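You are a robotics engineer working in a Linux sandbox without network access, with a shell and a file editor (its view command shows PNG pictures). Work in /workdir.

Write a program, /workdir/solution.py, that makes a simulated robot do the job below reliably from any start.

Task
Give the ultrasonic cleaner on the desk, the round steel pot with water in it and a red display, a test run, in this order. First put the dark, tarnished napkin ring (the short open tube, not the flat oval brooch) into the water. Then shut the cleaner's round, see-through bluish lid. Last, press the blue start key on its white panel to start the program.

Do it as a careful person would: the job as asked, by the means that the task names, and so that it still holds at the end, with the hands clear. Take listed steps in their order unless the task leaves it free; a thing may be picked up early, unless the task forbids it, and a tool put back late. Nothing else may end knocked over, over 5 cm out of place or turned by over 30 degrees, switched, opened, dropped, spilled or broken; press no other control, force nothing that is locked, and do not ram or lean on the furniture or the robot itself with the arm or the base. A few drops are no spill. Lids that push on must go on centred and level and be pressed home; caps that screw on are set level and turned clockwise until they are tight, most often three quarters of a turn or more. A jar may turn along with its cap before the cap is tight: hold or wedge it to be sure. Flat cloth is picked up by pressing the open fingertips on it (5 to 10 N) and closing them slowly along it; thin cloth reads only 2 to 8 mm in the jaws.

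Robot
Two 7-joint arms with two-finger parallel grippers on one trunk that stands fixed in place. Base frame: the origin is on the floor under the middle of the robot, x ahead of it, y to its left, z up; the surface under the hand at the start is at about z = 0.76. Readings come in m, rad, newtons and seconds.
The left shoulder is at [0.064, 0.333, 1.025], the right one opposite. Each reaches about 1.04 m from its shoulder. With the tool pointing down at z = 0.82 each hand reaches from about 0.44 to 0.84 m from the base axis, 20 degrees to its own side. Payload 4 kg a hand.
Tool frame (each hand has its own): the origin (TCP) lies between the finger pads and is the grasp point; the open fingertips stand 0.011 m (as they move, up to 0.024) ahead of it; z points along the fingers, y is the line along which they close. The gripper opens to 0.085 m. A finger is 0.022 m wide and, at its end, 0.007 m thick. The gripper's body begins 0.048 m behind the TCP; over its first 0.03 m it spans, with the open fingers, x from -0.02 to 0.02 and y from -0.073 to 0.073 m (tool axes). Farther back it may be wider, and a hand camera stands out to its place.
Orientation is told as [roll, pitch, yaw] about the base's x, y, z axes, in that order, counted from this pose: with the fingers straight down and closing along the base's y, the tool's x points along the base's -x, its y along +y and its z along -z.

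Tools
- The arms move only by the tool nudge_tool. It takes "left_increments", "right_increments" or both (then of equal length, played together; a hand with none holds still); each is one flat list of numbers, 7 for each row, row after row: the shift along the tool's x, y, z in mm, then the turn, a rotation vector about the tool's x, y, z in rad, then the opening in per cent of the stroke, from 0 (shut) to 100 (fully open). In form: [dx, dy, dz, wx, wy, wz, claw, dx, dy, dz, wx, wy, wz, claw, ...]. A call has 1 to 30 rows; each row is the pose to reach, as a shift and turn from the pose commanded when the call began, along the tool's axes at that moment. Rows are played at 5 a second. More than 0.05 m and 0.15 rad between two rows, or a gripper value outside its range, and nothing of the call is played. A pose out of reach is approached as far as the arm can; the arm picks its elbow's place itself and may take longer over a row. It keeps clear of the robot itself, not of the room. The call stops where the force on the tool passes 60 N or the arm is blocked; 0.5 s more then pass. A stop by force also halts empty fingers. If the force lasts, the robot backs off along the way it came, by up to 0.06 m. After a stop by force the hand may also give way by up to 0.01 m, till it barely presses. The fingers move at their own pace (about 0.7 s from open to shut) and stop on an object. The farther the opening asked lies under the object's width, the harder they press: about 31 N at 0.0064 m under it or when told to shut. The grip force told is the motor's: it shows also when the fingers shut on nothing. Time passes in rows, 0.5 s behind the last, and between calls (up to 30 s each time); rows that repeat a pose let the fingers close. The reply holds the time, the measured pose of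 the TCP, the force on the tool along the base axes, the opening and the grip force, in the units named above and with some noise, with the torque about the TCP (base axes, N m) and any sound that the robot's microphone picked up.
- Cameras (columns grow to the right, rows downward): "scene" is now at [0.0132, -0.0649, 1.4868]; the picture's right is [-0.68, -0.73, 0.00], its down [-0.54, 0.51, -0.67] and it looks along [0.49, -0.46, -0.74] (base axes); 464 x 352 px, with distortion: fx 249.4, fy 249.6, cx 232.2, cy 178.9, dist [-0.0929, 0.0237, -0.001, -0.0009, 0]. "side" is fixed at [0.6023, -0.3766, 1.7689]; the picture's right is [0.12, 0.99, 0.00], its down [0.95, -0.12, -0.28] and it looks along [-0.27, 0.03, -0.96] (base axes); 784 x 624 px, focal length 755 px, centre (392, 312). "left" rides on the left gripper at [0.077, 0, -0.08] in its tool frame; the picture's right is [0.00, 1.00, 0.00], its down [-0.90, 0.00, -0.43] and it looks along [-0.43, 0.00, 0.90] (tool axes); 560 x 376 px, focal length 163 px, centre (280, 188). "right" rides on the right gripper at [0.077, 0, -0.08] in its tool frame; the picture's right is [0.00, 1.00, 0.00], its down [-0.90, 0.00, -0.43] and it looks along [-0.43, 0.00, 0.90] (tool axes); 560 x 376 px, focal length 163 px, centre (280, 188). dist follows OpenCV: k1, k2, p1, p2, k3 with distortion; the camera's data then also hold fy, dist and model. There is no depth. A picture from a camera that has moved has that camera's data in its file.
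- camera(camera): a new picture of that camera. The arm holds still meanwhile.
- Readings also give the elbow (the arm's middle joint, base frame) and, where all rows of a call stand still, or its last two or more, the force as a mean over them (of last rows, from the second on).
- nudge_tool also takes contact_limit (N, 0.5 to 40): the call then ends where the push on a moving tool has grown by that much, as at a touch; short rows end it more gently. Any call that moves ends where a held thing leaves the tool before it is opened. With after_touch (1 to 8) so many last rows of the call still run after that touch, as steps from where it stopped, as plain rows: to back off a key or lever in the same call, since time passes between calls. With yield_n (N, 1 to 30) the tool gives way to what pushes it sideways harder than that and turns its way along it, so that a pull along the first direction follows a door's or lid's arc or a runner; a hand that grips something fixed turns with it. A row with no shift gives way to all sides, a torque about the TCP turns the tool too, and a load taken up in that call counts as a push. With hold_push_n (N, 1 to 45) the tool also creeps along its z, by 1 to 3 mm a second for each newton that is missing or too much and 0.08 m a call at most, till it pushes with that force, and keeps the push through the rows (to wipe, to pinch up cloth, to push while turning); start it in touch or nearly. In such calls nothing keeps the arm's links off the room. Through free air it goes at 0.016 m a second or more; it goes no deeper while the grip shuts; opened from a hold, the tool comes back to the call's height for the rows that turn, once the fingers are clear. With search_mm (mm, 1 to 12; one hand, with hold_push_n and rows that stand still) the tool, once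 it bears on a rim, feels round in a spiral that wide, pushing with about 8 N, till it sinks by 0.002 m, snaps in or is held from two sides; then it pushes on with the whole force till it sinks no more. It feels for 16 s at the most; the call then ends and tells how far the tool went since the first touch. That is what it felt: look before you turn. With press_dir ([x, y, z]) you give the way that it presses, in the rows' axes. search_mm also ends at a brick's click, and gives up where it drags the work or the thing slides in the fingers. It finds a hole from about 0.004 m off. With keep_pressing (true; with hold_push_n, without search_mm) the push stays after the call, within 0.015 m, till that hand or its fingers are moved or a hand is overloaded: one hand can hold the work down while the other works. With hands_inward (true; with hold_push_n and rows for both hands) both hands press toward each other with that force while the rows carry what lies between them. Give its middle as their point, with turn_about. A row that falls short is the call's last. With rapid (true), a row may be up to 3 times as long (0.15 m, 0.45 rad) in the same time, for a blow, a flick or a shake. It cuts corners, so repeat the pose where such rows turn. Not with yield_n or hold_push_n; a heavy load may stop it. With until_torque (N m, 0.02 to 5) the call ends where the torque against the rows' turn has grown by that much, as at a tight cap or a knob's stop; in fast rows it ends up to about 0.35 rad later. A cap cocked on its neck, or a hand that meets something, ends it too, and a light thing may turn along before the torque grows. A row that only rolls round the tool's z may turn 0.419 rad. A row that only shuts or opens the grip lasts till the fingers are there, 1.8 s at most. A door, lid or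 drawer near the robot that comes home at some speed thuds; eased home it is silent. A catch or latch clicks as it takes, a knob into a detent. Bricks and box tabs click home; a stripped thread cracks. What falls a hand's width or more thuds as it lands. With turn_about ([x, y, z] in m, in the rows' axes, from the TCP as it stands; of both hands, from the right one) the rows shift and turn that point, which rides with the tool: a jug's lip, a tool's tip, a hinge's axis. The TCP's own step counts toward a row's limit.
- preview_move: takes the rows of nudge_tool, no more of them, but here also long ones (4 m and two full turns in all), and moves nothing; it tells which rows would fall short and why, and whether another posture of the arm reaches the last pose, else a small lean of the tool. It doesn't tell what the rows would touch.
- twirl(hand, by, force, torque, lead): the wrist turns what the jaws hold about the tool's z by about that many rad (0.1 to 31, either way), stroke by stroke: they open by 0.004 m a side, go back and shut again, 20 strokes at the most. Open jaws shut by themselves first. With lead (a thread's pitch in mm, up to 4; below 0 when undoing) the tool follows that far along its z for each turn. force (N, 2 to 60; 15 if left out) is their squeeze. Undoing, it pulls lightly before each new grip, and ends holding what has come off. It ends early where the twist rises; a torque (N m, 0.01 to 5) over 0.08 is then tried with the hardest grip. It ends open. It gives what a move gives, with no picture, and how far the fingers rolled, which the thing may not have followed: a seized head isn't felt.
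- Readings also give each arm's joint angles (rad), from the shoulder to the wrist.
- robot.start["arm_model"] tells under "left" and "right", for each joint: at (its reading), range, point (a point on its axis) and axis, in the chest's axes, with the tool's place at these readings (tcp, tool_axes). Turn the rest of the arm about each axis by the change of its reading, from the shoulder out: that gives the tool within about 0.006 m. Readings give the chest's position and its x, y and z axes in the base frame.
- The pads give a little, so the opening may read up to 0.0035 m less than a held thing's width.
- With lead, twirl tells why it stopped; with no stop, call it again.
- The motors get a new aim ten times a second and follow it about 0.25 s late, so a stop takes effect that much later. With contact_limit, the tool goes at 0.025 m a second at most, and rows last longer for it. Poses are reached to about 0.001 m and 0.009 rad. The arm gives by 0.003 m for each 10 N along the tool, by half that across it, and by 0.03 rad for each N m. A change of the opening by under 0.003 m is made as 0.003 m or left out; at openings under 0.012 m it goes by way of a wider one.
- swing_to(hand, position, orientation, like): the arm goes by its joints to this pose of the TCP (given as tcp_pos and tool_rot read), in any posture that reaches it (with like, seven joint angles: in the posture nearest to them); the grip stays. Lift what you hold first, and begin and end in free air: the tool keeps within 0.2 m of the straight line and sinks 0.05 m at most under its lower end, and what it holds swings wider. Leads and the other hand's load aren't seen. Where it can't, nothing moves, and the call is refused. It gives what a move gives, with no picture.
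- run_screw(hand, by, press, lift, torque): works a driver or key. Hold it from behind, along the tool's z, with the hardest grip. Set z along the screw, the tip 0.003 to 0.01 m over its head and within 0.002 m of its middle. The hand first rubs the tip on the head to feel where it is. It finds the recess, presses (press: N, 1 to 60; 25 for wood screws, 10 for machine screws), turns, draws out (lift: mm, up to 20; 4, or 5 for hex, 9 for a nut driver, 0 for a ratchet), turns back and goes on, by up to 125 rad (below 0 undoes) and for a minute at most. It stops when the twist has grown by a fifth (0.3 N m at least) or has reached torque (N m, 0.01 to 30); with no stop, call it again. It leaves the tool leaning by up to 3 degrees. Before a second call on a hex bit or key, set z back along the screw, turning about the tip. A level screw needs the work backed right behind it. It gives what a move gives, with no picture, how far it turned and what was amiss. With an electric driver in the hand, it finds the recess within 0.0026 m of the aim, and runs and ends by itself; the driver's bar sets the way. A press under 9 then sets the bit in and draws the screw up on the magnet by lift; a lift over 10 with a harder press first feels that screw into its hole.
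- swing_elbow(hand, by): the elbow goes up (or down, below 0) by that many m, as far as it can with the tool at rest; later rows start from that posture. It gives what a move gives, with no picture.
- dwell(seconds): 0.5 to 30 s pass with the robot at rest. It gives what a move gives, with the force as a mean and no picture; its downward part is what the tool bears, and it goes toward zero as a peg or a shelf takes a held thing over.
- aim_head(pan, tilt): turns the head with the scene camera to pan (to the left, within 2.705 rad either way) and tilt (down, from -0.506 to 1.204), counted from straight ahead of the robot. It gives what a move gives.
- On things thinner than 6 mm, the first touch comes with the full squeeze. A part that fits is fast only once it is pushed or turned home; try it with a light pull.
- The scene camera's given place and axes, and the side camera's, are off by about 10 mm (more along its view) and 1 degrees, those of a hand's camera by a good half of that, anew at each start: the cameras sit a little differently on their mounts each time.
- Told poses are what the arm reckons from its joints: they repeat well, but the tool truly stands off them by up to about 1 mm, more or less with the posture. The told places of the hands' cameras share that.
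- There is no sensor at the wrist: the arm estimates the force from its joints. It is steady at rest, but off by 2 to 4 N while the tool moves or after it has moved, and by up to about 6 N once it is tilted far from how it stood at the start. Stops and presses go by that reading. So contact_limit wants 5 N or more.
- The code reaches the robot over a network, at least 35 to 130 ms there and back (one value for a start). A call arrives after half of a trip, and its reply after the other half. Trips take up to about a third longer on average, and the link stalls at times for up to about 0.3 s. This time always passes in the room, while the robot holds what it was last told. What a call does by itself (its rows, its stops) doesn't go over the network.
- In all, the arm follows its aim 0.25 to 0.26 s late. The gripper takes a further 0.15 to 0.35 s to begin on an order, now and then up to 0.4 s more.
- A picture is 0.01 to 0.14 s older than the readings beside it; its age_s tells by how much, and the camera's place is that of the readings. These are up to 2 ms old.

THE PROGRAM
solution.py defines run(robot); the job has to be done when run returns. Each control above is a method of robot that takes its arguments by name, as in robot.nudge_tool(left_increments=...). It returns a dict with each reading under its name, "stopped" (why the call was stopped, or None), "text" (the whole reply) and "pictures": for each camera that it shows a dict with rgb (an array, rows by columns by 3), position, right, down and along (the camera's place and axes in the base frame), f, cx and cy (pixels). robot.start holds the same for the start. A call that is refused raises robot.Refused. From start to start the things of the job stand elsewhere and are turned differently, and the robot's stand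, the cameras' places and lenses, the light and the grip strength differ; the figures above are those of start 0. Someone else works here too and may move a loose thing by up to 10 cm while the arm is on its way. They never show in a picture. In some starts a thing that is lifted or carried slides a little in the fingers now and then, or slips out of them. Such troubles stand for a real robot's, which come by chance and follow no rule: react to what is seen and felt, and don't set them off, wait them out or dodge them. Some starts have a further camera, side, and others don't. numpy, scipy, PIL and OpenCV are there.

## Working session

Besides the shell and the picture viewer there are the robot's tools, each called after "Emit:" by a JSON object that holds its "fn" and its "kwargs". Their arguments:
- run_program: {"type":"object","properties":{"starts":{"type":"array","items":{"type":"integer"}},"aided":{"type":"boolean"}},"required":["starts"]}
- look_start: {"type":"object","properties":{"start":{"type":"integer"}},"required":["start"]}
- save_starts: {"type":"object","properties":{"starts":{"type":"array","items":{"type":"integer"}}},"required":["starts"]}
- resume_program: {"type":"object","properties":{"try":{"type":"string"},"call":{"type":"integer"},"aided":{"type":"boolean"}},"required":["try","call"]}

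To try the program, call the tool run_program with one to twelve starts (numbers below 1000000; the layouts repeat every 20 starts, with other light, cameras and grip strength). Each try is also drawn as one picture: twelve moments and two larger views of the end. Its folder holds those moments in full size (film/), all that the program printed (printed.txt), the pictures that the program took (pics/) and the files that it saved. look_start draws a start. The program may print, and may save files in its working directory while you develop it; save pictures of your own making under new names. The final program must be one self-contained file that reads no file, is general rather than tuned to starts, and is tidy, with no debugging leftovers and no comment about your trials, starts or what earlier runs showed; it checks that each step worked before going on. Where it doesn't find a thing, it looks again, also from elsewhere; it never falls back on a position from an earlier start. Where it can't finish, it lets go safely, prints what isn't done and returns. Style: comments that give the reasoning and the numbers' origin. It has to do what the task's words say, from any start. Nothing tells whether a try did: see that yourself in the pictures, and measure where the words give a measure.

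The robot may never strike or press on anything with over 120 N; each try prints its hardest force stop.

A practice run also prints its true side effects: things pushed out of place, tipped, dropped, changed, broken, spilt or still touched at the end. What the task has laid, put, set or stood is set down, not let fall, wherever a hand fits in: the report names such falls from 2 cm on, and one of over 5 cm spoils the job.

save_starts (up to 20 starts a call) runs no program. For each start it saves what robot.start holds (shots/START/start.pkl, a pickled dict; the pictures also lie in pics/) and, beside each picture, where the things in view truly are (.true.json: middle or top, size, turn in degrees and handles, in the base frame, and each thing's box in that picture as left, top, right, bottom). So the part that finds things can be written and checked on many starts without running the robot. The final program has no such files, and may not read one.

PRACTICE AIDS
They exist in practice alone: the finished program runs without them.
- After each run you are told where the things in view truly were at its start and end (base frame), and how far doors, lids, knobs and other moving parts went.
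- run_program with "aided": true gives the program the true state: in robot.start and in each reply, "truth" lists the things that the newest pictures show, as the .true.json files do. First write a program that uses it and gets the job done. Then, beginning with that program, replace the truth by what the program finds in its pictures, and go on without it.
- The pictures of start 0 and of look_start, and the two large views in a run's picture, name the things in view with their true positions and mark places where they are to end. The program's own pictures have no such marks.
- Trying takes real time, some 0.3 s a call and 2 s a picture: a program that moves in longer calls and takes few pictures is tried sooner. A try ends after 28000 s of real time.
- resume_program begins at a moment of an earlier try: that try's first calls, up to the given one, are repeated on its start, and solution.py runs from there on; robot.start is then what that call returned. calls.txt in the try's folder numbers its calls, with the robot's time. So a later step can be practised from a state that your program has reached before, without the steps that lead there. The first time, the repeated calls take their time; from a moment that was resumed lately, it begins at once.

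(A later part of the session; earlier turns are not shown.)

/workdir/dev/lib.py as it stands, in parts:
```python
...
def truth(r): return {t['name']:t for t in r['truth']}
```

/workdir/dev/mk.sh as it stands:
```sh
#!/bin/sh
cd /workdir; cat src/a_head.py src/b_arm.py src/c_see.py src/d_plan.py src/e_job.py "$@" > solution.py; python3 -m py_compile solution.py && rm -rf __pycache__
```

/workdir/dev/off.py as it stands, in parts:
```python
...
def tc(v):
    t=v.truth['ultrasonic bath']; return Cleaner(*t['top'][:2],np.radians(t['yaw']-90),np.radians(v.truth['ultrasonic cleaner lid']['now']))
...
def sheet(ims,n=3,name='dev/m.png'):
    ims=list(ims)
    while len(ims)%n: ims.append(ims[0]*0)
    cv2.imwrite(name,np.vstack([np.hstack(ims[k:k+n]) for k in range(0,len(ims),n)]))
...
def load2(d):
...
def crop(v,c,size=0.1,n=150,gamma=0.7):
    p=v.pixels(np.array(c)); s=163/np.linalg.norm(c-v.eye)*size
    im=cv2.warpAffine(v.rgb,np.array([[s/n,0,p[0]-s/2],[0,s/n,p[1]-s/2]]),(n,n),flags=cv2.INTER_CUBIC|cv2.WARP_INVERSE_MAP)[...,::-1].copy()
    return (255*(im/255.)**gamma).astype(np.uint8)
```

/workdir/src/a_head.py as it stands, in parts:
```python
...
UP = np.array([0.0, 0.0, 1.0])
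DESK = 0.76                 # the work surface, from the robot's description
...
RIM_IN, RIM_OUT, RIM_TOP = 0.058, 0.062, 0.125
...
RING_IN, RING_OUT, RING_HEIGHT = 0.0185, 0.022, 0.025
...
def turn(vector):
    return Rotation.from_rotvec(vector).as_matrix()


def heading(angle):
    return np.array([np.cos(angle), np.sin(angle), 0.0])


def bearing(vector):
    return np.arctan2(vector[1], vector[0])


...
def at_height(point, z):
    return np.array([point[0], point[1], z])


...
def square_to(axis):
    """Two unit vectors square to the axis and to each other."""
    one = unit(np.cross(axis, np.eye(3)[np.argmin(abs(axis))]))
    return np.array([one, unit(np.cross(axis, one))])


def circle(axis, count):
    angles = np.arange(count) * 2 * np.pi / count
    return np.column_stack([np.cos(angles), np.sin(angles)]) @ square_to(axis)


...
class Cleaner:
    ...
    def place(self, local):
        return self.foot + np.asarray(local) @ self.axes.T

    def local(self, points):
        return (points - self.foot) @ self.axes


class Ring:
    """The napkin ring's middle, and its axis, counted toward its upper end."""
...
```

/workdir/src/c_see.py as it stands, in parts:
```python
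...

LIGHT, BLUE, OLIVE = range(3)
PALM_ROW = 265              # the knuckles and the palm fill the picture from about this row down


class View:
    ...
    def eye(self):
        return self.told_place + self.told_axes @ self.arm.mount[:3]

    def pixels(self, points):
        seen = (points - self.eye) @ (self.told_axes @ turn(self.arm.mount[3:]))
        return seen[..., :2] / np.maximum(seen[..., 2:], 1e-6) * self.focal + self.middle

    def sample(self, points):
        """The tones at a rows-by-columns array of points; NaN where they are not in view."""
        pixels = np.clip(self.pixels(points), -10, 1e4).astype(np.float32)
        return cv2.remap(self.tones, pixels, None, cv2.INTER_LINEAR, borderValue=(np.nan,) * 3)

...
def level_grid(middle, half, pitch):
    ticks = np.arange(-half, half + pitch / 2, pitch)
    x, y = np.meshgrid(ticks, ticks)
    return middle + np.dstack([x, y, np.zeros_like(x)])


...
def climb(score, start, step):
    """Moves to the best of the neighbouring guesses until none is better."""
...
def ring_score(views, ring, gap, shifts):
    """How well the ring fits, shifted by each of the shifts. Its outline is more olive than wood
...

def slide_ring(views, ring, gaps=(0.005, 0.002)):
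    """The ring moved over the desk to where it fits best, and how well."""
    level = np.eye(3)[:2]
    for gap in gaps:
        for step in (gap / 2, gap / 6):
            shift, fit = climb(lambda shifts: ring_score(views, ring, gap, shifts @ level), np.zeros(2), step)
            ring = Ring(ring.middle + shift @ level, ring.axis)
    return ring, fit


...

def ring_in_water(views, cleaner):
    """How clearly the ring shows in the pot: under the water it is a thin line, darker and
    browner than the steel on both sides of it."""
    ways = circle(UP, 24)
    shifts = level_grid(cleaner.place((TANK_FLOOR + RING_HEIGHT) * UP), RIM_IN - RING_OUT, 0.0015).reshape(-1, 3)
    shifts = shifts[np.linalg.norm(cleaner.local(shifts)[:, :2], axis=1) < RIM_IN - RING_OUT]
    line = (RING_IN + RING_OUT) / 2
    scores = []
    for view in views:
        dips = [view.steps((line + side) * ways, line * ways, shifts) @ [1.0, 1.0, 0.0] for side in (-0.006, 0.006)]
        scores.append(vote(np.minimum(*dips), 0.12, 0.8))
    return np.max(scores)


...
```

```bash
cd /workdir && cat src/d_plan.py src/e_job.py
```

```text
# ---------------------------------------------------------------- keeping clear

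FINGER_BALLS = 28


def hand_balls(opening):
    """The hand as balls (x, y, z, radius) in the tool's axes. The fingers' balls come first."""
    half, tip, part = opening / 2, tip_ahead(opening), opening / STROKE
    knuckle = np.array([half + 0.024, tip - 0.051])
    crank = np.array([0.056 + 0.007 * part, -0.064 - 0.023 * part])
    balls = []
    for x, y in itertools.product((-1, 1), repeat=2):
        balls += [(0.007 * x, (half + 0.004) * y, tip - back, 0.004) for back in (0.004, 0.018, 0.032)]
        for t in (0.0, 0.33, 0.67, 1.0):
            wide, along = knuckle + t * (crank - knuckle)
            balls.append((0.009 * x, wide * y, along, 0.008))
    balls += [(0.0, 0.02 * y, -0.066, 0.021) for y in (-1, 0, 1)]                       # palm
    balls += [(0.0, 0.0, z, 0.04) for z in (-0.11, -0.13)]                              # flange
    balls += [(0.0, 0.0, z, 0.048) for z in (-0.17, -0.21, -0.26, -0.31)]               # wrist
    balls += [(0.082, 0.0, -0.09, 0.032)]                                               # camera
    balls += [(0.052, 0.025 * y, -0.165, 0.027) for y in (-1, 1)]                       # wrist's bulge
    return np.array(balls)


def outside(*excess):
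    """Distance from a solid, given by how far a point lies beyond each of its bounds."""
    excess = np.array(excess)
    return np.linalg.norm(np.maximum(excess, 0), axis=0) + np.minimum(excess.max(axis=0), 0)


def clearance(poses, opening, cleaner, bottle, tips=True):
    """The least gap between the hand in these poses and the cleaner, the bottle and the wall."""
    balls = hand_balls(opening)
    if not tips:
        balls = balls[balls[:, 2] < 0]
    points = np.concatenate([pos + balls[:, :3] @ axes.T for pos, axes in poses])
    local = cleaner.local(points)
    front, side, height = local.T
    radius = np.hypot(front, side)
    along, across, off = ((local - HINGE) @ lid_axes(cleaner.lid)).T
    gaps = [outside(radius - RIM_OUT, RIM_IN - radius, height - RIM_TOP),
            outside(*(abs(local - PANEL)[:, :2] - PANEL_HALF).T, height - KEY[2]),
            outside(np.hypot(along - LID_MIDDLE, across) - LID_RADIUS, abs(off) - 0.004),
            outside(np.hypot(along - KNOB_OUT, across) - KNOB_WIDTH / 2, -off, off - KNOB_OFF - 0.005),
            front + BACK_ROOM]
    if bottle is not None:
        gaps.append(outside(np.linalg.norm((points - bottle)[:, :2], axis=1) - BOTTLE_RADIUS, height - BOTTLE_TOP))
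    return (np.min(gaps, axis=0) - np.tile(balls[:, 3], len(poses))).min()


def shaft(arm, pos, axes):
    """Poses on the way straight up from this one."""
    places = [pos + rise * UP for rise in (0.0, 0.015, 0.03, 0.05, 0.075, 0.1, 0.13, 0.16, 0.2)]
    return [(place, arm.within_reach(place, axes)) for place in places]


def lean_of(axes):
    return np.arccos(np.clip(-axes[2, 2], -1, 1))


# The ring is taken by its wall, one finger in its bore: round its outside the knuckles would
# spread as wide as the pot. The flat inner pad bears on its edges, at BORE_TOUCH from the axis.
BORE_TOUCH = np.sqrt(RING_IN ** 2 - FINGER_HALF ** 2)
WALL_MIDDLE = (BORE_TOUCH + RING_OUT) / 2
WALL_OPENING = 0.028        # puts the inner finger in the middle of the bore
RELEASE_OPENING = 0.018     # frees the wall and still fits the pot
TIP_LIFT = 0.008            # fingertips over the ring's foot: a deep grip that spares the desk
TWISTS = np.radians(np.arange(-120, 121, 15))


def plan_pick(arm, ring, cleaner, bottle, clutter):
    """The pose that takes the ring's wall with most room, most nearly along its axis, and with
    bare desk under the outer finger; None if there is no room."""
    tilt = -np.arccos(min(ring.axis[2], 1.0)) * heading(bearing(ring.axis))
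    leans = [tilt] + [tilt + size * heading(way) for size in (0.2, 0.4) for way in np.arange(8) * np.pi / 4]
    hold = (RING_HEIGHT - TIP_LIFT) / 2     # leaning fingers cross the wall's middle halfway down their hold
    options = []
    for twist, lean in itertools.product(TWISTS, leans):
        axes = arm.posed(ring.middle + 0.03 * UP, twist, lean)
        skew, askew = np.arccos(min(-axes[:, 2] @ ring.axis, 1.0)), axes[:, 1] @ ring.axis
        for side in (-1, 1):
            out = side * unit(axes[:, 1] - askew * ring.axis)
            pos = ring.foot + WALL_MIDDLE * out + (TIP_LIFT + hold) * ring.axis - (tip_ahead(0.01) - hold) * axes[:, 2]
            room = clearance(shaft(arm, pos, axes), WALL_OPENING, cleaner, bottle)
            cost = (-100 * min(room, 0.005) - 60 * min(room, 0.02) + 2 * skew + 2 * abs(askew) + 0.05 * abs(twist)
                    + clutter(ring.foot + (WALL_MIDDLE + WALL_OPENING / 2 + 0.004) * out))
            if room > 0.001:
                options.append((cost, pos, axes))
    return min(options, key=lambda option: option[0])[1:] if options else None


def plan_set_down(arm, held, cleaner, bottle):
    """The pose that stands the ring on the tank's floor near its middle, with most room.
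    `held` is the ring's foot in the tool's axes."""
    floor = cleaner.place([0.0, 0.0, TANK_FLOOR])
    shifts = [np.zeros(3)] + [size * heading(way) for size in (0.008, 0.015) for way in np.arange(12) * np.pi / 6]
    options = []
    for twist, shift in itertools.product(TWISTS, shifts):
        axes = arm.posed(floor + shift + 0.03 * UP, twist)
        for _ in range(2):
            pos = floor + shift - axes @ held + RING_OUT * np.sin(lean_of(axes)) * UP
            axes = arm.posed(pos, twist)
        room = clearance(shaft(arm, pos, axes), RELEASE_OPENING, cleaner, bottle)
        turning = abs(twist - arm.twist(arm.pos, arm.axes))
        options.append((-100 * room + 10 * np.linalg.norm(shift) + lean_of(axes) + 0.05 * turning, room, pos, axes))
    _, room, pos, axes = min(options, key=lambda option: option[0])
    if room < 0.001:
        raise Unfinished("there is no room for the hand in the pot")
    return pos, axes


def knob_pose(cleaner, angle, slant):
    """The hand on the knob with the lid at this angle. The jaws' line turns with the lid and
    stays square to the knob, which pivots between the pads, so the hand can stay nearly upright.
    `slant` lays the hand over along the hinge, for reach. The camera is on the panel's side."""
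    out, hinge, off = (cleaner.axes @ lid_axes(angle)).T
    inward = np.cos(slant) * out + np.sin(slant) * hinge
    # Fingers 0.1 rad toward the back at first (more would touch the lid's edge), 0.45 at last.
    lift = np.pi / 2 - angle - (0.45 - 0.35 * angle / LID_OPEN)
    z = -np.cos(lift) * inward - np.sin(lift) * off
    x = np.sin(lift) * inward - np.cos(lift) * off
    knob = cleaner.place(HINGE) + KNOB_OUT * out + KNOB_OFF * off
    return knob - 0.014 * z, np.column_stack([x, np.cross(z, x), z])    # pads 0.01 past its middle


def plan_lid(arms, cleaner):
    """The arm and the least slant with which the knob's whole arc is in reach."""
    for slant in sorted(np.radians(np.arange(-54, 55, 3)), key=abs):
        arc = [knob_pose(cleaner, angle, slant) for angle in np.linspace(0, cleaner.lid, 8)]
        for arm in sorted(arms, key=lambda one: one.stretch(*arc[-1])):
            if all(arm.reaches(*pose) and abs(arm.twist(*pose)) < 2.7 for pose in arc):
                return arm, slant
    raise Unfinished("the lid's knob is out of reach")


def plan_press(arm, cleaner, bottle):
    """The shut fingers on the key. They lean in from the front, so that the hand clears the pot
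    and the camera sees the lamp; the lower edge of their tips does the pressing."""
    spot = cleaner.place(KEY + [0.003, 0.003, 0.0])     # a little off the middle, away from the pot
    options = []
    for swivel, lean, slant in itertools.product((0.0, -0.3, 0.3), (0.4, 0.55), (0.0, -0.2, 0.2, -0.4, 0.4)):
        axes = tool_axes(cleaner.pose[2] + swivel, -lean * cleaner.front + slant * cleaner.side)
        pos = spot - axes @ [FINGER_HALF, 0.0, tip_ahead(0.0)]
        if arm.reaches(pos, axes) and abs(arm.twist(pos, axes)) < 2.7:
            room = clearance(shaft(arm, pos, axes), 0.0, cleaner, bottle, tips=False)
            options.append((-200 * min(room, 0.008) + abs(swivel) + lean + abs(slant), room, pos, axes))
    if not options or min(options, key=lambda option: option[0])[1] < 0.001:
        raise Unfinished("the hand cannot get at the start key")
    return min(options, key=lambda option: option[0])[2:]



# ---------------------------------------------------------------- the job

INWARD, OUTWARD = -0.35, 0.7    # perches: the middle is free of the room, the flank of the other arm
STILL = np.zeros(3)


class Job:
    def __init__(self, robot):
        self.arms = [Arm(robot, hand) for hand in ("left", "right")]
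        self.arm = None             # the one at work; the other is parked
        self.cleaner = self.bottle = None

    # ------------------------------------------------------------ looking

    def find_cleaner(self):
        """From above the robot's middle, near and far, and then to either side."""
        views = []
        for twist in (0.0, 1.4, -1.4):
            for lean in (0.15, 0.6):
                for arm in sorted(self.arms, key=lambda one: one.sign * one.pos[1]):
                    arm.perch(INWARD, twist, lean)
                    views.append(arm.look())
            self.cleaner, fit = spot_cleaner(views)
            if fit > 0.3:
                return
        raise Unfinished("the cleaner was not found")

    def park(self, arm):
        """On the perch that is farther from the wall."""
        arm.perch(max((INWARD, OUTWARD), key=lambda way: heading(arm.sign * way) @ self.cleaner.front))

    def use(self, arm):
        if arm is not self.arm:
            self.arm, self.idle = arm, next(one for one in self.arms if one is not arm)
            self.park(self.idle)
        if not arm.calibrated:
            self.locate()

    def look_at(self, target, way=None, twist=0.0, away=0.22):
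        """A picture from above, or from `way` off the cleaner's front. It is taken from less far off
        where the wrist would come near its own shoulder, the wall or the other hand."""
        offset = STILL if way is None else away * heading(self.cleaner.pose[2] + way)
        other = np.array([self.idle.pos, wrist_of(self.idle.pos, self.idle.axes)])
        for share in np.linspace(1, 0, 11):
            pos, axes = self.arm.aimed(target, share * offset, twist)
            wrist = wrist_of(pos, axes)
            if (np.linalg.norm((wrist - self.arm.shoulder)[:2]) > 0.25 and self.cleaner.local(wrist)[0] > -0.02
                    and np.linalg.norm(other[:, None, :2] - [pos[:2], wrist[:2]], axis=-1).min() > 0.27):
                break
        self.arm.travel(pos, axes)
        return self.arm.look()

    def locate(self):
        """Brings the cleaner, its lid and the bottle up to date. A camera's mount shows only
        when the hand is turned about all its axes, so the first time takes more pictures."""
        sides = [(None, 0.0), (0.8, 0.7), (-0.8, -0.5), (-1.6, -1.4), (0.0, 1.4), (1.6, -0.7)]
        for attempt in range(3):
            target = self.cleaner.place([0.05, 0.0, 0.08])
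            views = [self.look_at(target, *side) for side in (sides[:3] if self.arm.calibrated and not attempt else sides)]
            cleaner, fit = spot_cleaner(views)
            if fit < 0.25:
                continue
            self.cleaner, self.bottle, agreeing = fit_cleaner(views, spot_lid(views, cleaner), spot_bottle(views))
            if agreeing >= 1.5 * len(views):
                self.arm.calibrated = True
                return views
        raise Unfinished("the cleaner could not be made out closely")

    def study_ring(self, guess):
        views = [self.look_at(guess.middle, way, 0.0, 0.12) for way in (0.9, -0.9)]
        ring, fit = slide_ring(views, guess)
        return ring, fit

    def find_ring(self, near):
        places = [] if near is None else [near]
        places += [self.cleaner.place([front, side, 0.0]) for front, side in ((0.2, -0.05), (0.05, -0.2), (0.35, -0.2), (0.35, 0.1), (0.0, 0.15))]
        for place in places:
            view = self.look_at(place)
            for guess, fit in spot_rings(view, place, 0.32, [UP])[:2]:
                if fit > 0.45:
                    ring, fit = self.study_ring(guess)
                    print('ring', ring.middle, fit)
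                    if fit > 0.5:
                        return ring, view
        raise Unfinished("the napkin ring was not found")

    # ------------------------------------------------------------ the ring

    def holds_wall(self):
        """The 0.0035 m wall reads 0.006 to 0.009 between flat pads, as it is curved; empty jaws read 0."""
        return 0.003 < self.arm.opening < 0.013

    def pick(self, ring, view):
        """Gives the ring's foot in the tool's axes, or None if it is not in the hand."""
        arm = self.arm
        plan = plan_pick(arm, ring, self.cleaner, self.bottle, clutter(view, ring))
        if plan is None:
            raise Unfinished("there is no room for the hand at the ring")
        pos, axes = plan
        arm.grip(WALL_OPENING)
        if not arm.over(pos, axes) or not arm.cross(pos + 0.09 * UP, axes):
            return None
        # A last look from close by: it may have been moved meanwhile.
        seen, fit = slide_ring([arm.look()], ring)
        print('hover', seen.middle - ring.middle, fit)
        if fit < 0.45 or np.linalg.norm(seen.middle - ring.middle) > 0.006:
            return None
        pos = pos + seen.middle - ring.middle
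        arm.go(pos + 0.035 * ring.axis, axes, step=0.02)
        arm.go(pos, axes, step=0.005, contact_limit=7)
        short = np.linalg.norm(arm.pos - pos)
        if short < 0.008:       # more would leave less than half of the hold
            arm.grip(0.0)
        held = (seen.foot - arm.pos) @ arm.axes
        print('grip', short, arm.opening, held)
        if short < 0.008 and self.holds_wall():
            arm.go(arm.pos + 0.02 * ring.axis, step=0.01)
            return held
        arm.grip(WALL_OPENING)
        arm.go(arm.pos + 0.035 * ring.axis, step=0.01)
        return None

    def carry(self, pos, axes):
        """To above this pose, with the ring a few centimetres over the rim and the bottle, or over the lid if that is in the way."""
        arm = self.arm
        for z in (DESK + RIM_TOP + 0.065, TRAVEL):
            start, end = (at_height(arm.pos, z), arm.axes), (at_height(pos, z), arm.within_reach(at_height(pos, z), axes))
            if clearance(arm.line(start, end), 0.01, self.cleaner, self.bottle) > 0.02:
                break
        arm.rise(z)
        return self.holds_wall() and arm.cross(*end, hop=0.12) and self.holds_wall()

    def set_down(self, held):
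        """Stands the ring on the tank's floor; it is let go only once that floor has been felt."""
        arm = self.arm
        for _ in range(3):
            pos, axes = plan_set_down(arm, held, self.cleaner, self.bottle)
            if self.carry(pos, axes):
                seen, _, agreeing = fit_cleaner([arm.look()], self.cleaner, None)
                print('pot', agreeing, seen.foot - self.cleaner.foot)
                if agreeing and np.linalg.norm(seen.foot - self.cleaner.foot) < 0.008:
                    if not arm.go(pos + 0.02 * UP, axes, step=0.005, contact_limit=7)["stopped"]:
                        arm.go(pos - 0.012 * UP, axes, step=0.002, contact_limit=5)
                    print('touch', arm.pos - pos, arm.opening)
                    if abs(arm.pos[2] - pos[2] - 0.003) < 0.013:
                        arm.grip(RELEASE_OPENING)
                        arm.go(arm.pos + 0.04 * UP, step=0.01)
                        return
            if not self.holds_wall():
                return
            self.locate()
        raise Unfinished("the ring could not be lowered into the pot")

    def in_water(self):
        floor = self.cleaner.place(TANK_FLOOR * UP)
        return any(ring_in_water([self.look_at(floor, way, twist, 0.08)], self.cleaner) > 0.4
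                   for way, twist in ((None, 0.0), (0.8, 0.7), (-0.8, -0.7)))

    def put_ring_in_water(self):
        near = None
        for _ in range(10):
            ring, view = self.find_ring(near)
            near = ring.middle
            # The arm with the shorter longest reach; reaching across the other's side counts extra.
            arm = min(self.arms, key=lambda one: max(np.linalg.norm((place - one.shoulder)[:2]) for place in (near, self.cleaner.foot))
                      + 0.5 * max(0.0, -one.sign * near[1] - 0.05))
            if arm is not self.arm:
                self.use(arm)
                continue
            held = self.pick(ring, view)
            if held is not None:
                self.set_down(held)
                if self.in_water():
                    return
        raise Unfinished("the ring could not be brought into the water")

    # ------------------------------------------------------------ the lid and the key

    def shut_lid(self):
        """Left to itself the lid would fall from halfway, so it is led all the way by its knob."""
        for attempt in range(4):
            arm, slant = plan_lid(self.arms, self.cleaner)
            self.use(arm)
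            self.locate()
            if self.cleaner.lid == 0:
                return
            pos, axes = knob_pose(self.cleaner, self.cleaner.lid, slant)
            before = pos - 0.06 * axes[:, 2]
            arm.grip(0.04)
            if not arm.over(before, axes) or arm.go(before, axes)["stopped"]:
                continue
            if not arm.go(pos, axes, step=0.005, contact_limit=7)["stopped"]:
                arm.grip(KNOB_WIDTH - 0.002)
                print('knob', arm.opening)
                # 4 degrees a row, then a tenth of that, so that it comes home without a thud.
                angles = np.radians([*np.arange(np.degrees(self.cleaner.lid) - 3, 8, -4), *np.arange(7, -0.5, -0.4)])
                arm.play([knob_pose(self.cleaner, angle, slant) for angle in angles])
                arm.grip(0.04)
            arm.go(arm.pos - 0.05 * arm.axes[:, 2])
        raise Unfinished("the lid could not be shut")

    def press_start(self):
        """A second press would stop the program again, so a harder one follows only while the lamp is dark."""
        arm = self.arm
        for force in (8, 14, 24, 40):
            pos, axes = plan_press(arm, self.cleaner, self.bottle)
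            above = pos + 0.012 * UP
            arm.grip(0.0)
            if arm.over(pos, axes) and arm.cross(pos + 0.05 * UP, axes) and not arm.go(above, axes, step=0.005, contact_limit=7)["stopped"]:
                if lamp_glow(arm.look(), self.cleaner) > -0.2:
                    return
                reply = arm.go(pos - 0.008 * UP - force * 0.0004 * UP, axes, step=0.002, contact_limit=force)
                print('press', arm.pos - pos, 'click' in reply['text'])
                arm.go(above, axes)
                if lamp_glow(arm.look(), self.cleaner) > -0.2:
                    return
            self.locate()
        raise Unfinished("the program did not start")


def run(robot):
    job = Job(robot)
    try:
        job.find_cleaner()
        job.use(plan_lid(job.arms, job.cleaner)[0])
        job.put_ring_in_water()
        job.shut_lid()
        job.press_start()
    except Unfinished as trouble:
        print("Not done:", trouble)
    if job.arm:
        job.park(job.arm)
```

```bash
cd /workdir && cat dev/spy.py dev/x1.py dev/off.py
```

```text
# ---- dev only
import pickle
np.set_printoptions(precision=4,suppress=True,linewidth=200)
SHOTS=[]; TRUTH={}
import inspect
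def TAGS(): return '/'.join(f.function for f in inspect.stack(0)[::-1] if f.function in Job.__dict__ or f.function.startswith('x_'))
_vi=View.__init__
def _init(s,pic,arm):
    SHOTS.append(dict(pic=pic,hand=arm.hand,tag=TAGS(),truth=dict(TRUTH),pos=arm.pos,axes=arm.axes,opening=arm.opening,mount=arm.mount.copy(),calibrated=arm.calibrated)); _vi(s,pic,arm)
View.__init__=_init
class Spy:
    def __init__(s,r): s.r=r; s.start=r.start; s.Refused=r.Refused; s.up(r.start)
    def up(s,r):
        for t in r.get('truth') or []: TRUTH[t['name']]=t
        return r
    def __getattr__(s,n):
        def f(**k):
            try: r=s.up(getattr(s.r,n)(**k))
            except s.Refused as e: print('   [%s] REFUSED'%TAGS(),n,str(e)[:100]); raise
            x=[l for l in r['text'].split('\n') if l.startswith('heard')]
            st=r.get('stopped') or ''
            if (st and 'as much as was asked' not in st) or x: print('   [%s]'%TAGS(),st[:90],x)
            return r
        return f
_run=run
def run(robot):
    try: _run(Spy(robot))
    finally: pickle.dump(SHOTS,open('shots.pkl','wb'))

def true_ring():
    t=TRUTH['napkin ring']; return t
def x_views(job,tag):
    job.look_at(np.array(TRUTH['napkin ring']['centre'])); c=np.array(TRUTH['napkin ring']['centre'])
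    job.look_at(c,0.9,0,0.12); job.look_at(c,-0.9,0,0.12)
    print(tag,TRUTH['napkin ring'],'loc',job.cleaner.local(np.array(TRUTH['napkin ring']['centre'])))
def _run(robot):
    job=Job(robot); job.find_cleaner(); job.use(job.arms[1]); arm=job.arm; rs=np.random.RandomState(int(abs(TRUTH['napkin ring']['centre'][0])*1000))
    for k in range(7):
        t=TRUTH['napkin ring']
        if 30<t['tilt']<150: break
        ring=Ring(at_height(t['centre'],DESK+0.0125),UP); held=job.pick(ring,job.look_at(ring.middle))
        if held is None: x_views(job,'miss'); continue
        p=job.cleaner.place([0.2+rs.uniform(-.03,.05),-0.07+rs.uniform(-.03,.03),0.19]); arm.rise(0.95)
        lean=(0.0,0.1,0.3,0.2,0.9,1.0,1.0)[k]; 
        ax=arm.posed(p,0.0,lean*heading(arm.outward(p)))
        if lean>0.5: p[2]=DESK+0.07
        arm.cross(at_height(p,0.95),ax,0.12); arm.go(p,ax); arm.grip(0.03); arm.go(arm.pos-0.04*arm.axes[:,2]); robot.dwell(seconds=2)
        x_views(job,'drop %.1f'%lean)
import pickle,glob,time,sys
for f in 'a_head b_arm c_see d_plan'.split(): exec(open('src/%s.py'%f).read())
np.set_printoptions(precision=3,suppress=True,linewidth=200)
class FA:
    def __init__(s): s.mount=np.zeros(6); s.calibrated=False
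def load(d,mounts=None):
    S=pickle.load(open(d+'/shots.pkl','rb')); arms={'left':FA(),'right':FA()}
    for h,a in arms.items():
        if mounts and (d,h) in mounts: a.mount=mounts[d,h]; a.calibrated=True
    V=[]
    for s in S:
        a=arms[s['hand']]; a.pos,a.axes,a.opening=s['pos'],s['axes'],s['opening']
        v=View(s["pic"],a); v.rgb=s["pic"]["rgb"]; v.tag=s['tag']; v.truth=s['truth']; v.hand=s['hand']; v.s=s; V.append(v)
    return V,arms
def tc(v):
    t=v.truth['ultrasonic bath']; return Cleaner(*t['top'][:2],np.radians(t['yaw']-90),np.radians(v.truth['ultrasonic cleaner lid']['now']))
def err(c,t): d=c.pose-t.pose; return np.array([d[0]*1e3,d[1]*1e3,np.degrees(wrap(d[2]))]).round(1)
def surveys(V):
    sv=[v for v in V if v.tag=='survey']; n=6 if len(sv)%6==0 else 5
    return [sv[k:k+n] for k in range(0,len(sv),n)]
def sheet(ims,n=3,name='dev/m.png'):
    ims=list(ims)
    while len(ims)%n: ims.append(ims[0]*0)
    cv2.imwrite(name,np.vstack([np.hstack(ims[k:k+n]) for k in range(0,len(ims),n)]))
def masked(v):
    im=v.rgb[...,::-1].copy(); m=np.isnan(v.tones[...,0]); im[m]=im[m]//2+np.array([0,0,100],np.uint8); return im
RUNS=sorted(glob.glob('runs/00[679]_*'))
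def load2(d):
    S=pickle.load(open(d+'/shots.pkl','rb')); V=[]
    last={}
    for s in S: last[s['hand']]=s['mount']
    arms={h:FA() for h in last}
    for s in S:
        a=arms[s['hand']]; a.mount=last[s['hand']]; a.calibrated=bool(a.mount.any()); a.pos,a.axes,a.opening=s['pos'],s['axes'],s['opening']
        v=View(s['pic'],a); v.rgb=s['pic']['rgb']; v.tag=s['tag']; v.truth=s['truth']; v.hand=s['hand']; v.s=s; V.append(v)
    return V
def crop(v,c,size=0.1,n=150,gamma=0.7):
    p=v.pixels(np.array(c)); s=163/np.linalg.norm(c-v.eye)*size
    im=cv2.warpAffine(v.rgb,np.array([[s/n,0,p[0]-s/2],[0,s/n,p[1]-s/2]]),(n,n),flags=cv2.INTER_CUBIC|cv2.WARP_INVERSE_MAP)[...,::-1].copy()
    return (255*(im/255.)**gamma).astype(np.uint8)
```

```bash
cd /workdir; cat shots/0/pics/*right.true.json 2>/dev/null | head -c 5000; ls shots/0 shots/0/pics
```

```text
{"time_s": 0.0, "things": [{"name": "napkin ring", "centre": [0.543, -0.248, 0.773], "size": [0.044, 0.044, 0.025], "yaw": -71.0, "tilt": 0, "foot_top_z": [0.76, 0.785], "box": [349, 184, 367, 201]}, {"name": "ultrasonic bath", "top": [0.46, -0.474, 0.825], "size": [0.08, 0.08], "yaw": -180.0}, {"name": "ultrasonic cleaner lid", "centre": [0.46, -0.559, 0.954], "handles": [[0.46, -0.593, 0.984], [0.46, -0.593, 0.984]], "moves": "turns", "axis": [1.0, 0.0, 0.0], "pivot": [0.46, -0.54, 0.888], "now": 105.0, "shut_open": [0.0, 105.0], "box": [212, 161, 257, 232]}, {"name": "ultrasonic cleaner start key", "centre": [0.428, -0.396, 0.823], "handles": [[0.428, -0.396, 0.826]], "moves": "slides", "axis": [0.0, 0.0, -1.0], "now": -0.0, "shut_open": [0.0, 0.003], "box": [312, 153, 321, 168]}, {"name": "silver cleaner cap", "centre": [0.315, -0.394, 0.881], "size": [0.031, 0.031, 0.015], "yaw": -180.0, "tilt": 0, "foot_top_z": [0.873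, 0.888], "box": [321, 101, 339, 119]}, {"name": "silver cleaner bottle", "centre": [0.315, -0.394, 0.823], "size": [0.052, 0.052, 0.125], "yaw": -180.0, "tilt": 0, "foot_top_z": [0.76, 0.885], "box": [307, 96, 336, 124]}, {"name": "ultrasonic cleaner", "centre": [0.46, -0.457, 0.823], "size": [0.124, 0.157, 0.125], "yaw": -180.0, "tilt": 0, "foot_top_z": [0.76, 0.885], "box": [258, 142, 324, 206]}, {"name": "ultrasonic cleaner plug", "centre": [0.46, -0.662, 0.827], "size": [0.036, 0.04, 0.043], "yaw": -180.0, "tilt": 90, "foot_top_z": [0.807, 0.847], "box": [208, 165, 223, 182]}, {"name": "ultrasonic cleaner cord", "centre": [0.454, -0.598, 0.769], "corners": [[0.43, -0.534, 0.775], [0.461, -0.653, 0.783], [0.461, -0.653, 0.783], [0.43, -0.534, 0.775]], "top_z": 0.797, "box": [221, 154, 264, 168]}, {"name": "brooch", "centre": [0.4, -0.274, 0.767], "size": [0.049, 0.038, 0.014], "yaw": 90.0, "tilt": 0, "foot_top_z": [0.76, 0.774], "box": [348, 138, 367, 152]}]}shots/0:
pics
start.pkl

shots/0/pics:
000_left.json
000_left.png
000_left.true.json
000_right.json
000_right.png
000_right.true.json
000_scene.json
000_scene.png
000_scene.true.json
000_side.json
000_side.png
000_side.true.json
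```

```bash
cd /workdir && for d in runs/00[6-9]* runs/01*; do if grep -q "left the tool" $d/printed.txt $d/calls.txt 2>/dev/null; then echo == $d; grep -n "left the tool" $d/printed.txt $d/calls.txt | cut -c1-250; fi; done; ls runs/011_start10; tail -20 runs/011_start10/calls.txt | cut -c1-200; cat runs/011_start10/printed.txt | cut -c1-400
```

```text
== runs/006_start12
runs/006_start12/printed.txt:3:   [carry] stopped in row 4 (left hand): the held thing left the tool; the commanded pose is now the measured one ['heard: thud']
== runs/007_start7
runs/007_start7/printed.txt:2:   [carry] stopped in row 9 (right hand): the held thing left the tool; the comma ['heard: thud']
calls.txt
film
film.png
pics
printed.txt
shots.pkl
solution.py
61 110.8 s camera
62 112.0 s nudge_tool
63 114.2 s nudge_tool
64 115.7 s nudge_tool
65 116.9 s nudge_tool
66 118.5 s nudge_tool
67 120.0 s swing_to
68 121.5 s swing_to
69 122.3 s nudge_tool
70 123.5 s nudge_tool
71 124.6 s nudge_tool
72 127.2 s dwell
73 128.4 s nudge_tool
74 130.2 s swing_to
75 132.5 s swing_to
76 132.6 s camera
77 135.2 s swing_to
78 135.4 s camera
79 138.1 s swing_to
80 138.2 s camera
hover [ 0.0017 -0.0017  0.    ] 0.7822936350360488
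grip 0.0007290516148282175 0.0073 [-0.0006 -0.0184  0.0331]
   []  ['heard: thud']
drop 0.0 {'name': 'napkin ring', 'centre': [0.599, -0.457, 0.773], 'size': [0.044, 0.044, 0.025], 'yaw': 128.0, 'tilt': 180, 'foot_top_z': [0.76, 0.785]} loc [ 0.0144 -0.1382  0.013 ]
hover [-0.0002 -0.0018  0.    ] 0.7036525349177423
grip 0.0008193590338337675 0.0073 [-0.0005 -0.0192  0.032 ]
   []  ['heard: thud']
drop 0.1 {'name': 'napkin ring', 'centre': [0.653, -0.614, 0.781], 'size': [0.044, 0.044, 0.025], 'yaw': 108.0, 'tilt': 90, 'foot_top_z': [0.752, 0.809]} loc [-0.1438 -0.1885  0.021 ]
```

```bash
cd /workdir && cat > dev/t13.py <<'E'
exec(open('dev/off.py').read())
ims=[]
for d in ['runs/010_start9','runs/010_start12']:
    V=load2(d)
    for v in V:
        if ('locate' in v.tag and 'shut' in v.tag and len(ims)%6<3) or 'set_down' in v.tag or 'in_water' in v.tag:
            c=tc(v)
            if c.lid<1: continue
            print(d,v.tag)
            ce=c.place([0,0,0.1]); n=420; size=0.17
            im=crop(v,ce,size,n,0.8); p=v.pixels(ce); s=163/np.linalg.norm(ce-v.eye)*size
            for h,col in ((0.065,(0,0,255)),(0.095,(0,255,0)),(0.11,(0,255,255))):
                for q in c.place(h*UP)+RIM_IN*circle(UP,16):
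                    u=(v.pixels(q)-(p-s/2))*n/s; cv2.circle(im,tuple(int(a) for a in u),1,col,-1)
            ims.append(im)
sheet(ims[:8],4)
E
python3 dev/t13.py
```

```text
runs/010_start9 put_ring_in_water/find_ring/look_at
runs/010_start9 put_ring_in_water/find_ring/study_ring/look_at
runs/010_start9 put_ring_in_water/find_ring/study_ring/look_at
runs/010_start9 put_ring_in_water/pick
runs/010_start9 put_ring_in_water/set_down
runs/010_start9 put_ring_in_water/in_water/look_at
runs/010_start9 shut_lid/locate/look_at
runs/010_start9 shut_lid/locate/look_at
runs/010_start9 shut_lid/locate/look_at
runs/010_start12 put_ring_in_water/find_ring/look_at
runs/010_start12 put_ring_in_water/find_ring/study_ring/look_at
runs/010_start12 put_ring_in_water/find_ring/study_ring/look_at
runs/010_start12 put_ring_in_water/use/locate/look_at
runs/010_start12 put_ring_in_water/use/locate/look_at
runs/010_start12 put_ring_in_water/use/locate/look_at
runs/010_start12 put_ring_in_water/use/locate/look_at
runs/010_start12 put_ring_in_water/use/locate/look_at
runs/010_start12 put_ring_in_water/use/locate/look_at
runs/010_start12 put_ring_in_water/find_ring/look_at
runs/010_start12 put_ring_in_water/find_ring/study_ring/look_at
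runs/010_start12 put_ring_in_water/find_ring/study_ring/look_at
runs/010_start12 put_ring_in_water/pick
runs/010_start12 put_ring_in_water/set_down
runs/010_start12 put_ring_in_water/in_water/look_at
runs/010_start12 shut_lid/locate/look_at
runs/010_start12 shut_lid/locate/look_at
runs/010_start12 shut_lid/locate/look_at
```

View /workdir/dev/m.png

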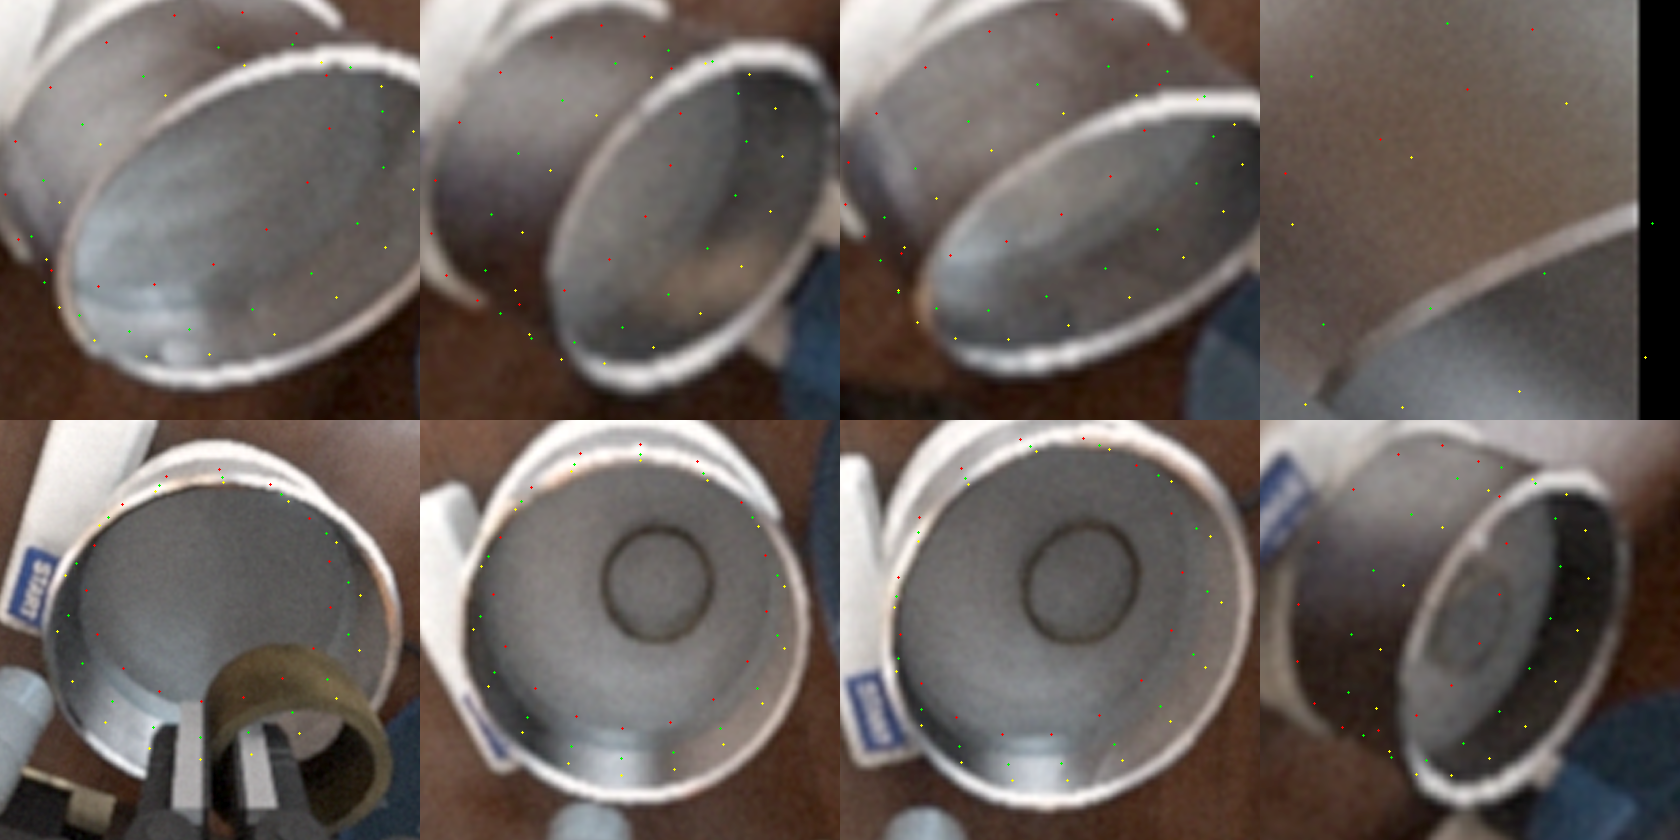

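```bash
cd /workdir
cp -r src dev/src_ctx2
python3 - <<'E'
import re
p='src/c_see.py'; s=open(p).read()
a=s.index('def slide_ring('); b=s.index('def ring_in_water(')
s=s[:a]+'''def move_ring(views, ring, ways=LEVEL, hinges=()):
    """The ring shifted along these ways and turned about these hinges to where it fits best, and how well."""
    def shifted(hinge):
        axis = turn(step / RING_HEIGHT * 2 * hinge) @ ring.axis
        shift, fit = climb(lambda shifts: ring_score(views, Ring(ring.middle, axis), gap, shifts @ ways),
                           np.zeros(len(ways)), step)
        return Ring(ring.middle + shift @ ways, axis), fit

    turns = [np.zeros(3)] + [sense * hinge for hinge in hinges for sense in (-1, 1)]
    for gap in (0.005, 0.002):
        for step in (gap / 2, gap / 6):
            for _ in range(8):
                tries = [shifted(hinge) for hinge in turns]
                ring, fit = max(tries, key=lambda entry: entry[1])
                if ring is tries[0][0]:
                    break
    return ring, fit


def fit_ring(views, guess, eye):
    """The ring as seen from several sides, and how well it fits. The guess, made from `eye`, has it
    standing or lying on a level top. A free pose is taken only where it fits clearly better, as
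    when the ring has come down on top of something."""
    ring, fit = move_ring(views, guess, LEVEL, [UP] if guess.lying else [])
    nearer = (eye - guess.middle) / (eye - guess.middle)[2]
    lifted = [move_ring(views, Ring(guess.middle + lift * nearer, guess.axis)) for lift in (0.0, 0.015, 0.03, 0.06)]
    free = max(lifted, key=lambda entry: entry[1])[0]
    free, free_fit = move_ring(views, free, np.eye(3), square_to(free.axis))
    return (free, free_fit) if free_fit > fit + 0.08 else (ring, fit)


def spot_rings(view, middle, half):
    """The likeliest places for a ring that stands or lies level with `middle`, best first."""
    shifts = level_grid(np.zeros(3), 0.04, 0.004).reshape(-1, 3)
    poses = [(RING_HEIGHT / 2, UP)] + [(RING_OUT, heading(way)) for way in np.arange(6) * np.pi / 6]
    found = []
    for tile in level_grid(middle, half, 0.08).reshape(-1, 3):
        if np.isfinite(view.sample(tile + shifts[None])).any():
            for height, axis in poses:
                scores = ring_score([view], Ring(tile + height * UP, axis), 0.005, shifts)
                found.append((Ring(tile + height * UP + shifts[scores.argmax()], axis), scores.max()))
    return sorted(found, key=lambda entry: -entry[1])


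'''+s[b:]
s=s.replace("LIGHT, BLUE, OLIVE = range(3)\n","LIGHT, BLUE, OLIVE = range(3)\nLEVEL = np.eye(3)[:2]\n")
open(p,'w').write(s)
E
cat > dev/t14.py <<'E'
exec(open('dev/off.py').read())
for d in sorted(glob.glob('runs/011*')+glob.glob('runs/010*')):
    V=load2(d)
    for i,v in enumerate(V):
        if (v.tag=='x_views/look_at' and all(u.tag==v.tag for u in V[i:i+3]) and len(V)>i+2 and V[i-1].tag!=v.tag) or (v.tag.endswith('find_ring/look_at')):
            t=v.truth['napkin ring']; c=np.array(t['centre']); t0=time.time()
            f=spot_rings(v,at_height(c,DESK),0.32); t1=time.time()
            print(d,i,'truth',c,t['tilt'],t['yaw'],'%.1fs'%(t1-t0))
            done=[]
            for g,s in f:
                if any(np.linalg.norm(g.middle-o.middle)<0.03 and g.lying==o.lying for o in done): continue
                done.append(g); t1=time.time()
                r,fit=fit_ring(V[i+1:i+3],g,v.eye)
                print('    %.2f'%s,'L' if g.lying else 'U','d=%.3f'%np.linalg.norm(g.middle-c),'-> %.2f'%fit,(r.middle-c)*1e3,'tilt %.0f head %.0f'%(np.degrees(np.arccos(r.axis[2])),np.degrees(bearing(r.axis))),'loc',tc(v).local(r.middle),'%.1fs'%(time.time()-t1))
                if len(done)==4: break
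E
python3 dev/t14.py
```

```text
runs/010_start12 10 truth [0.797 0.088 0.773] 0 13.0 1.0s
    0.77 U d=0.001 -> 0.64 [ 2.   0.  -0.5] tilt 0 head 0 loc [ 0.021 -0.117  0.012] 0.1s
    0.58 L d=0.011 -> 0.44 [ 2.5    0.833 -9.167] tilt 70 head 90 loc [ 0.021 -0.118  0.004] 0.2s
    0.55 L d=0.196 -> 0.34 [-33.333 187.333   9.   ] tilt 90 head 144 loc [ 0.179 -0.225  0.022] 0.2s
    0.52 L d=0.268 -> 0.24 [  -6.803 -248.702   20.167] tilt 87 head 19 loc [-0.148  0.065  0.033] 0.2s
runs/010_start12 19 truth [0.797 0.088 0.773] 0 13.0 1.1s
    0.73 U d=0.001 -> 0.57 [ 0.833  0.667 -0.5  ] tilt 0 head 0 loc [ 0.023 -0.117  0.012] 0.1s
    0.62 L d=0.189 -> 0.42 [ 18.667 191.167   9.   ] tilt 90 head 143 loc [ 0.145 -0.264  0.022] 0.3s
    0.55 L d=0.272 -> 0.38 [-176.833 -154.333    9.   ] tilt 90 head 144 loc [0.039 0.118 0.022] 0.2s
    0.52 U d=0.197 -> 0.43 [ 16.333 198.167   0.833] tilt 34 head 53 loc [ 0.151 -0.268  0.014] 0.2s
runs/010_start14 10 truth [0.549 0.151 0.773] 0 -91.0 1.1s
    0.67 U d=0.001 -> 0.56 [ 1.167  0.333 -0.5  ] tilt 0 head 0 loc [0.292 0.014 0.012] 0.2s
    0.49 L d=0.280 -> 0.23 [270.833  95.833 -26.   ] tilt 64 head -49 loc [ 0.169 -0.244 -0.013] 0.3s
    0.47 L d=0.265 -> 0.38 [ 102. -231.    9.] tilt 90 head 32 loc [0.057 0.107 0.022] 0.2s
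    0.46 L d=0.209 -> 0.41 [  57.433 -138.496   90.5  ] tilt 86 head -141 loc [0.154 0.073 0.103] 0.3s
runs/010_start14 19 truth [0.549 0.151 0.773] 0 -91.0 1.0s
    0.74 U d=0.001 -> 0.64 [ 0.333  0.833 -0.5  ] tilt 0 head 0 loc [0.293 0.015 0.012] 0.1s
    0.61 L d=0.264 -> 0.31 [ 105.667 -238.167    9.   ] tilt 90 head 33 loc [0.05  0.109 0.022] 0.2s
    0.49 L d=0.222 -> 0.37 [  94.    -189.833    9.   ] tilt 90 head 22 loc [0.092 0.083 0.022] 0.2s
    0.49 L d=0.009 -> 0.32 [-0.667  4.     9.   ] tilt 90 head -175 loc [0.296 0.013 0.022] 0.2s
runs/010_start9 10 truth [ 0.507 -0.224  0.773] 0 78.0 0.9s
    0.70 U d=0.001 -> 0.60 [ 1.667  0.167 -0.5  ] tilt 0 head 0 loc [ 0.25  -0.049  0.012] 0.1s
    0.57 L d=0.254 -> 0.37 [-150.667 -195.667    9.   ] tilt 90 head 148 loc [0.054 0.104 0.022] 0.2s
    0.56 L d=0.385 -> 0.20 [-276.5 -263.5    9. ] tilt 90 head 136 loc [-0.014  0.23   0.022] 0.2s
    0.51 L d=0.210 -> 0.27 [ 186.667 -103.333   -3.333] tilt 56 head -85 loc [ 0.147 -0.234  0.01 ] 0.2s
runs/011_start10 12 truth [ 0.599 -0.457  0.773] 180 128.0 1.0s
    0.69 U d=0.001 -> 0.59 [ 0.5   -0.167 -0.5  ] tilt 0 head 0 loc [ 0.017 -0.14   0.012] 0.1s
    0.64 L d=0.202 -> 0.69 [147.333 131.5    10.667] tilt 67 head -1 loc [ 0.149 -0.286  0.024] 0.2s
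    0.56 L d=0.185 -> 0.51 [111.167 148.833   9.   ] tilt 90 head 7 loc [ 0.166 -0.25   0.022] 0.2s
    0.53 L d=0.209 -> 0.33 [-140.587 -114.105   45.833] tilt 53 head -95 loc [-0.097  0.002  0.059] 0.3s
runs/011_start10 17 truth [ 0.653 -0.614  0.781] 90 108.0 1.0s
    0.73 L d=0.300 -> 0.62 [ 96.833 281.333   1.   ] tilt 90 head -8 loc [ 0.141 -0.29   0.022] 0.1s
    0.58 L d=0.178 -> 0.60 [131.205 -45.205  87.5  ] tilt 64 head -90 loc [-0.185 -0.324  0.109] 0.2s
    0.55 L d=0.001 -> 0.51 [ 0.5 -0.5  1. ] tilt 90 head 17 loc [-0.14  -0.194  0.022] 0.1s
    0.55 L d=0.340 -> 0.34 [-267.287   -7.448   63.167] tilt 83 head -83 loc [-0.147  0.074  0.084] 0.2s
runs/011_start14 12 truth [0.901 0.364 0.781] 90 68.0 1.1s
    0.66 L d=0.001 -> 0.39 [0.833 1.333 1.   ] tilt 90 head 140 loc [ 0.195 -0.385  0.022] 0.3s
    0.53 L d=0.369 -> 0.38 [ 172.667 -320.667    1.   ] tilt 90 head 56 loc [-0.154 -0.279  0.022] 0.2s
    0.50 L d=0.111 -> 0.63 [-105.665 -106.275  112.833] tilt 71 head -45 loc [ 0.194 -0.234  0.134] 0.2s
    0.46 L d=0.476 -> 0.43 [ 334.833 -367.333    1.   ] tilt 90 head 65 loc [-0.302 -0.361  0.022] 0.2s
runs/011_start19 12 truth [0.573 0.004 0.781] 90 58.0 1.0s
    0.64 L d=0.001 -> 0.47 [-0.167  0.833  1.   ] tilt 90 head 148 loc [0.173 0.002 0.022] 0.1s
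    0.54 L d=0.162 -> 0.31 [  42.833 -160.833    1.   ] tilt 90 head -27 loc [0.028 0.086 0.022] 0.2s
    0.49 L d=0.345 -> 0.41 [ 169.363 -247.819   78.167] tilt 77 head 28 loc [-0.123  0.058  0.099] 0.2s
    0.48 L d=0.394 -> 0.38 [ 314.833 -221.167    1.   ] tilt 90 head 55 loc [-0.207 -0.064  0.022] 0.3s
```

```bash
cd /workdir && cat > dev/t15.py <<'E'
exec(open('dev/off.py').read())
ims=[]
for d,i in (('runs/011_start10',17),('runs/011_start14',12),('runs/011_start19',12)):
    V=load2(d); v=V[i]; c=np.array(v.truth['napkin ring']['centre'])
    for u in V[i:i+3]: ims.append(crop(u,c,0.12,260))
    c=tc(v).place([0.145,-0.27,0.02])
    for u in V[i:i+3]: ims.append(crop(u,c,0.2,260))
sheet(ims,6)
E
python3 dev/t15.py
```

```text
(no output)
```

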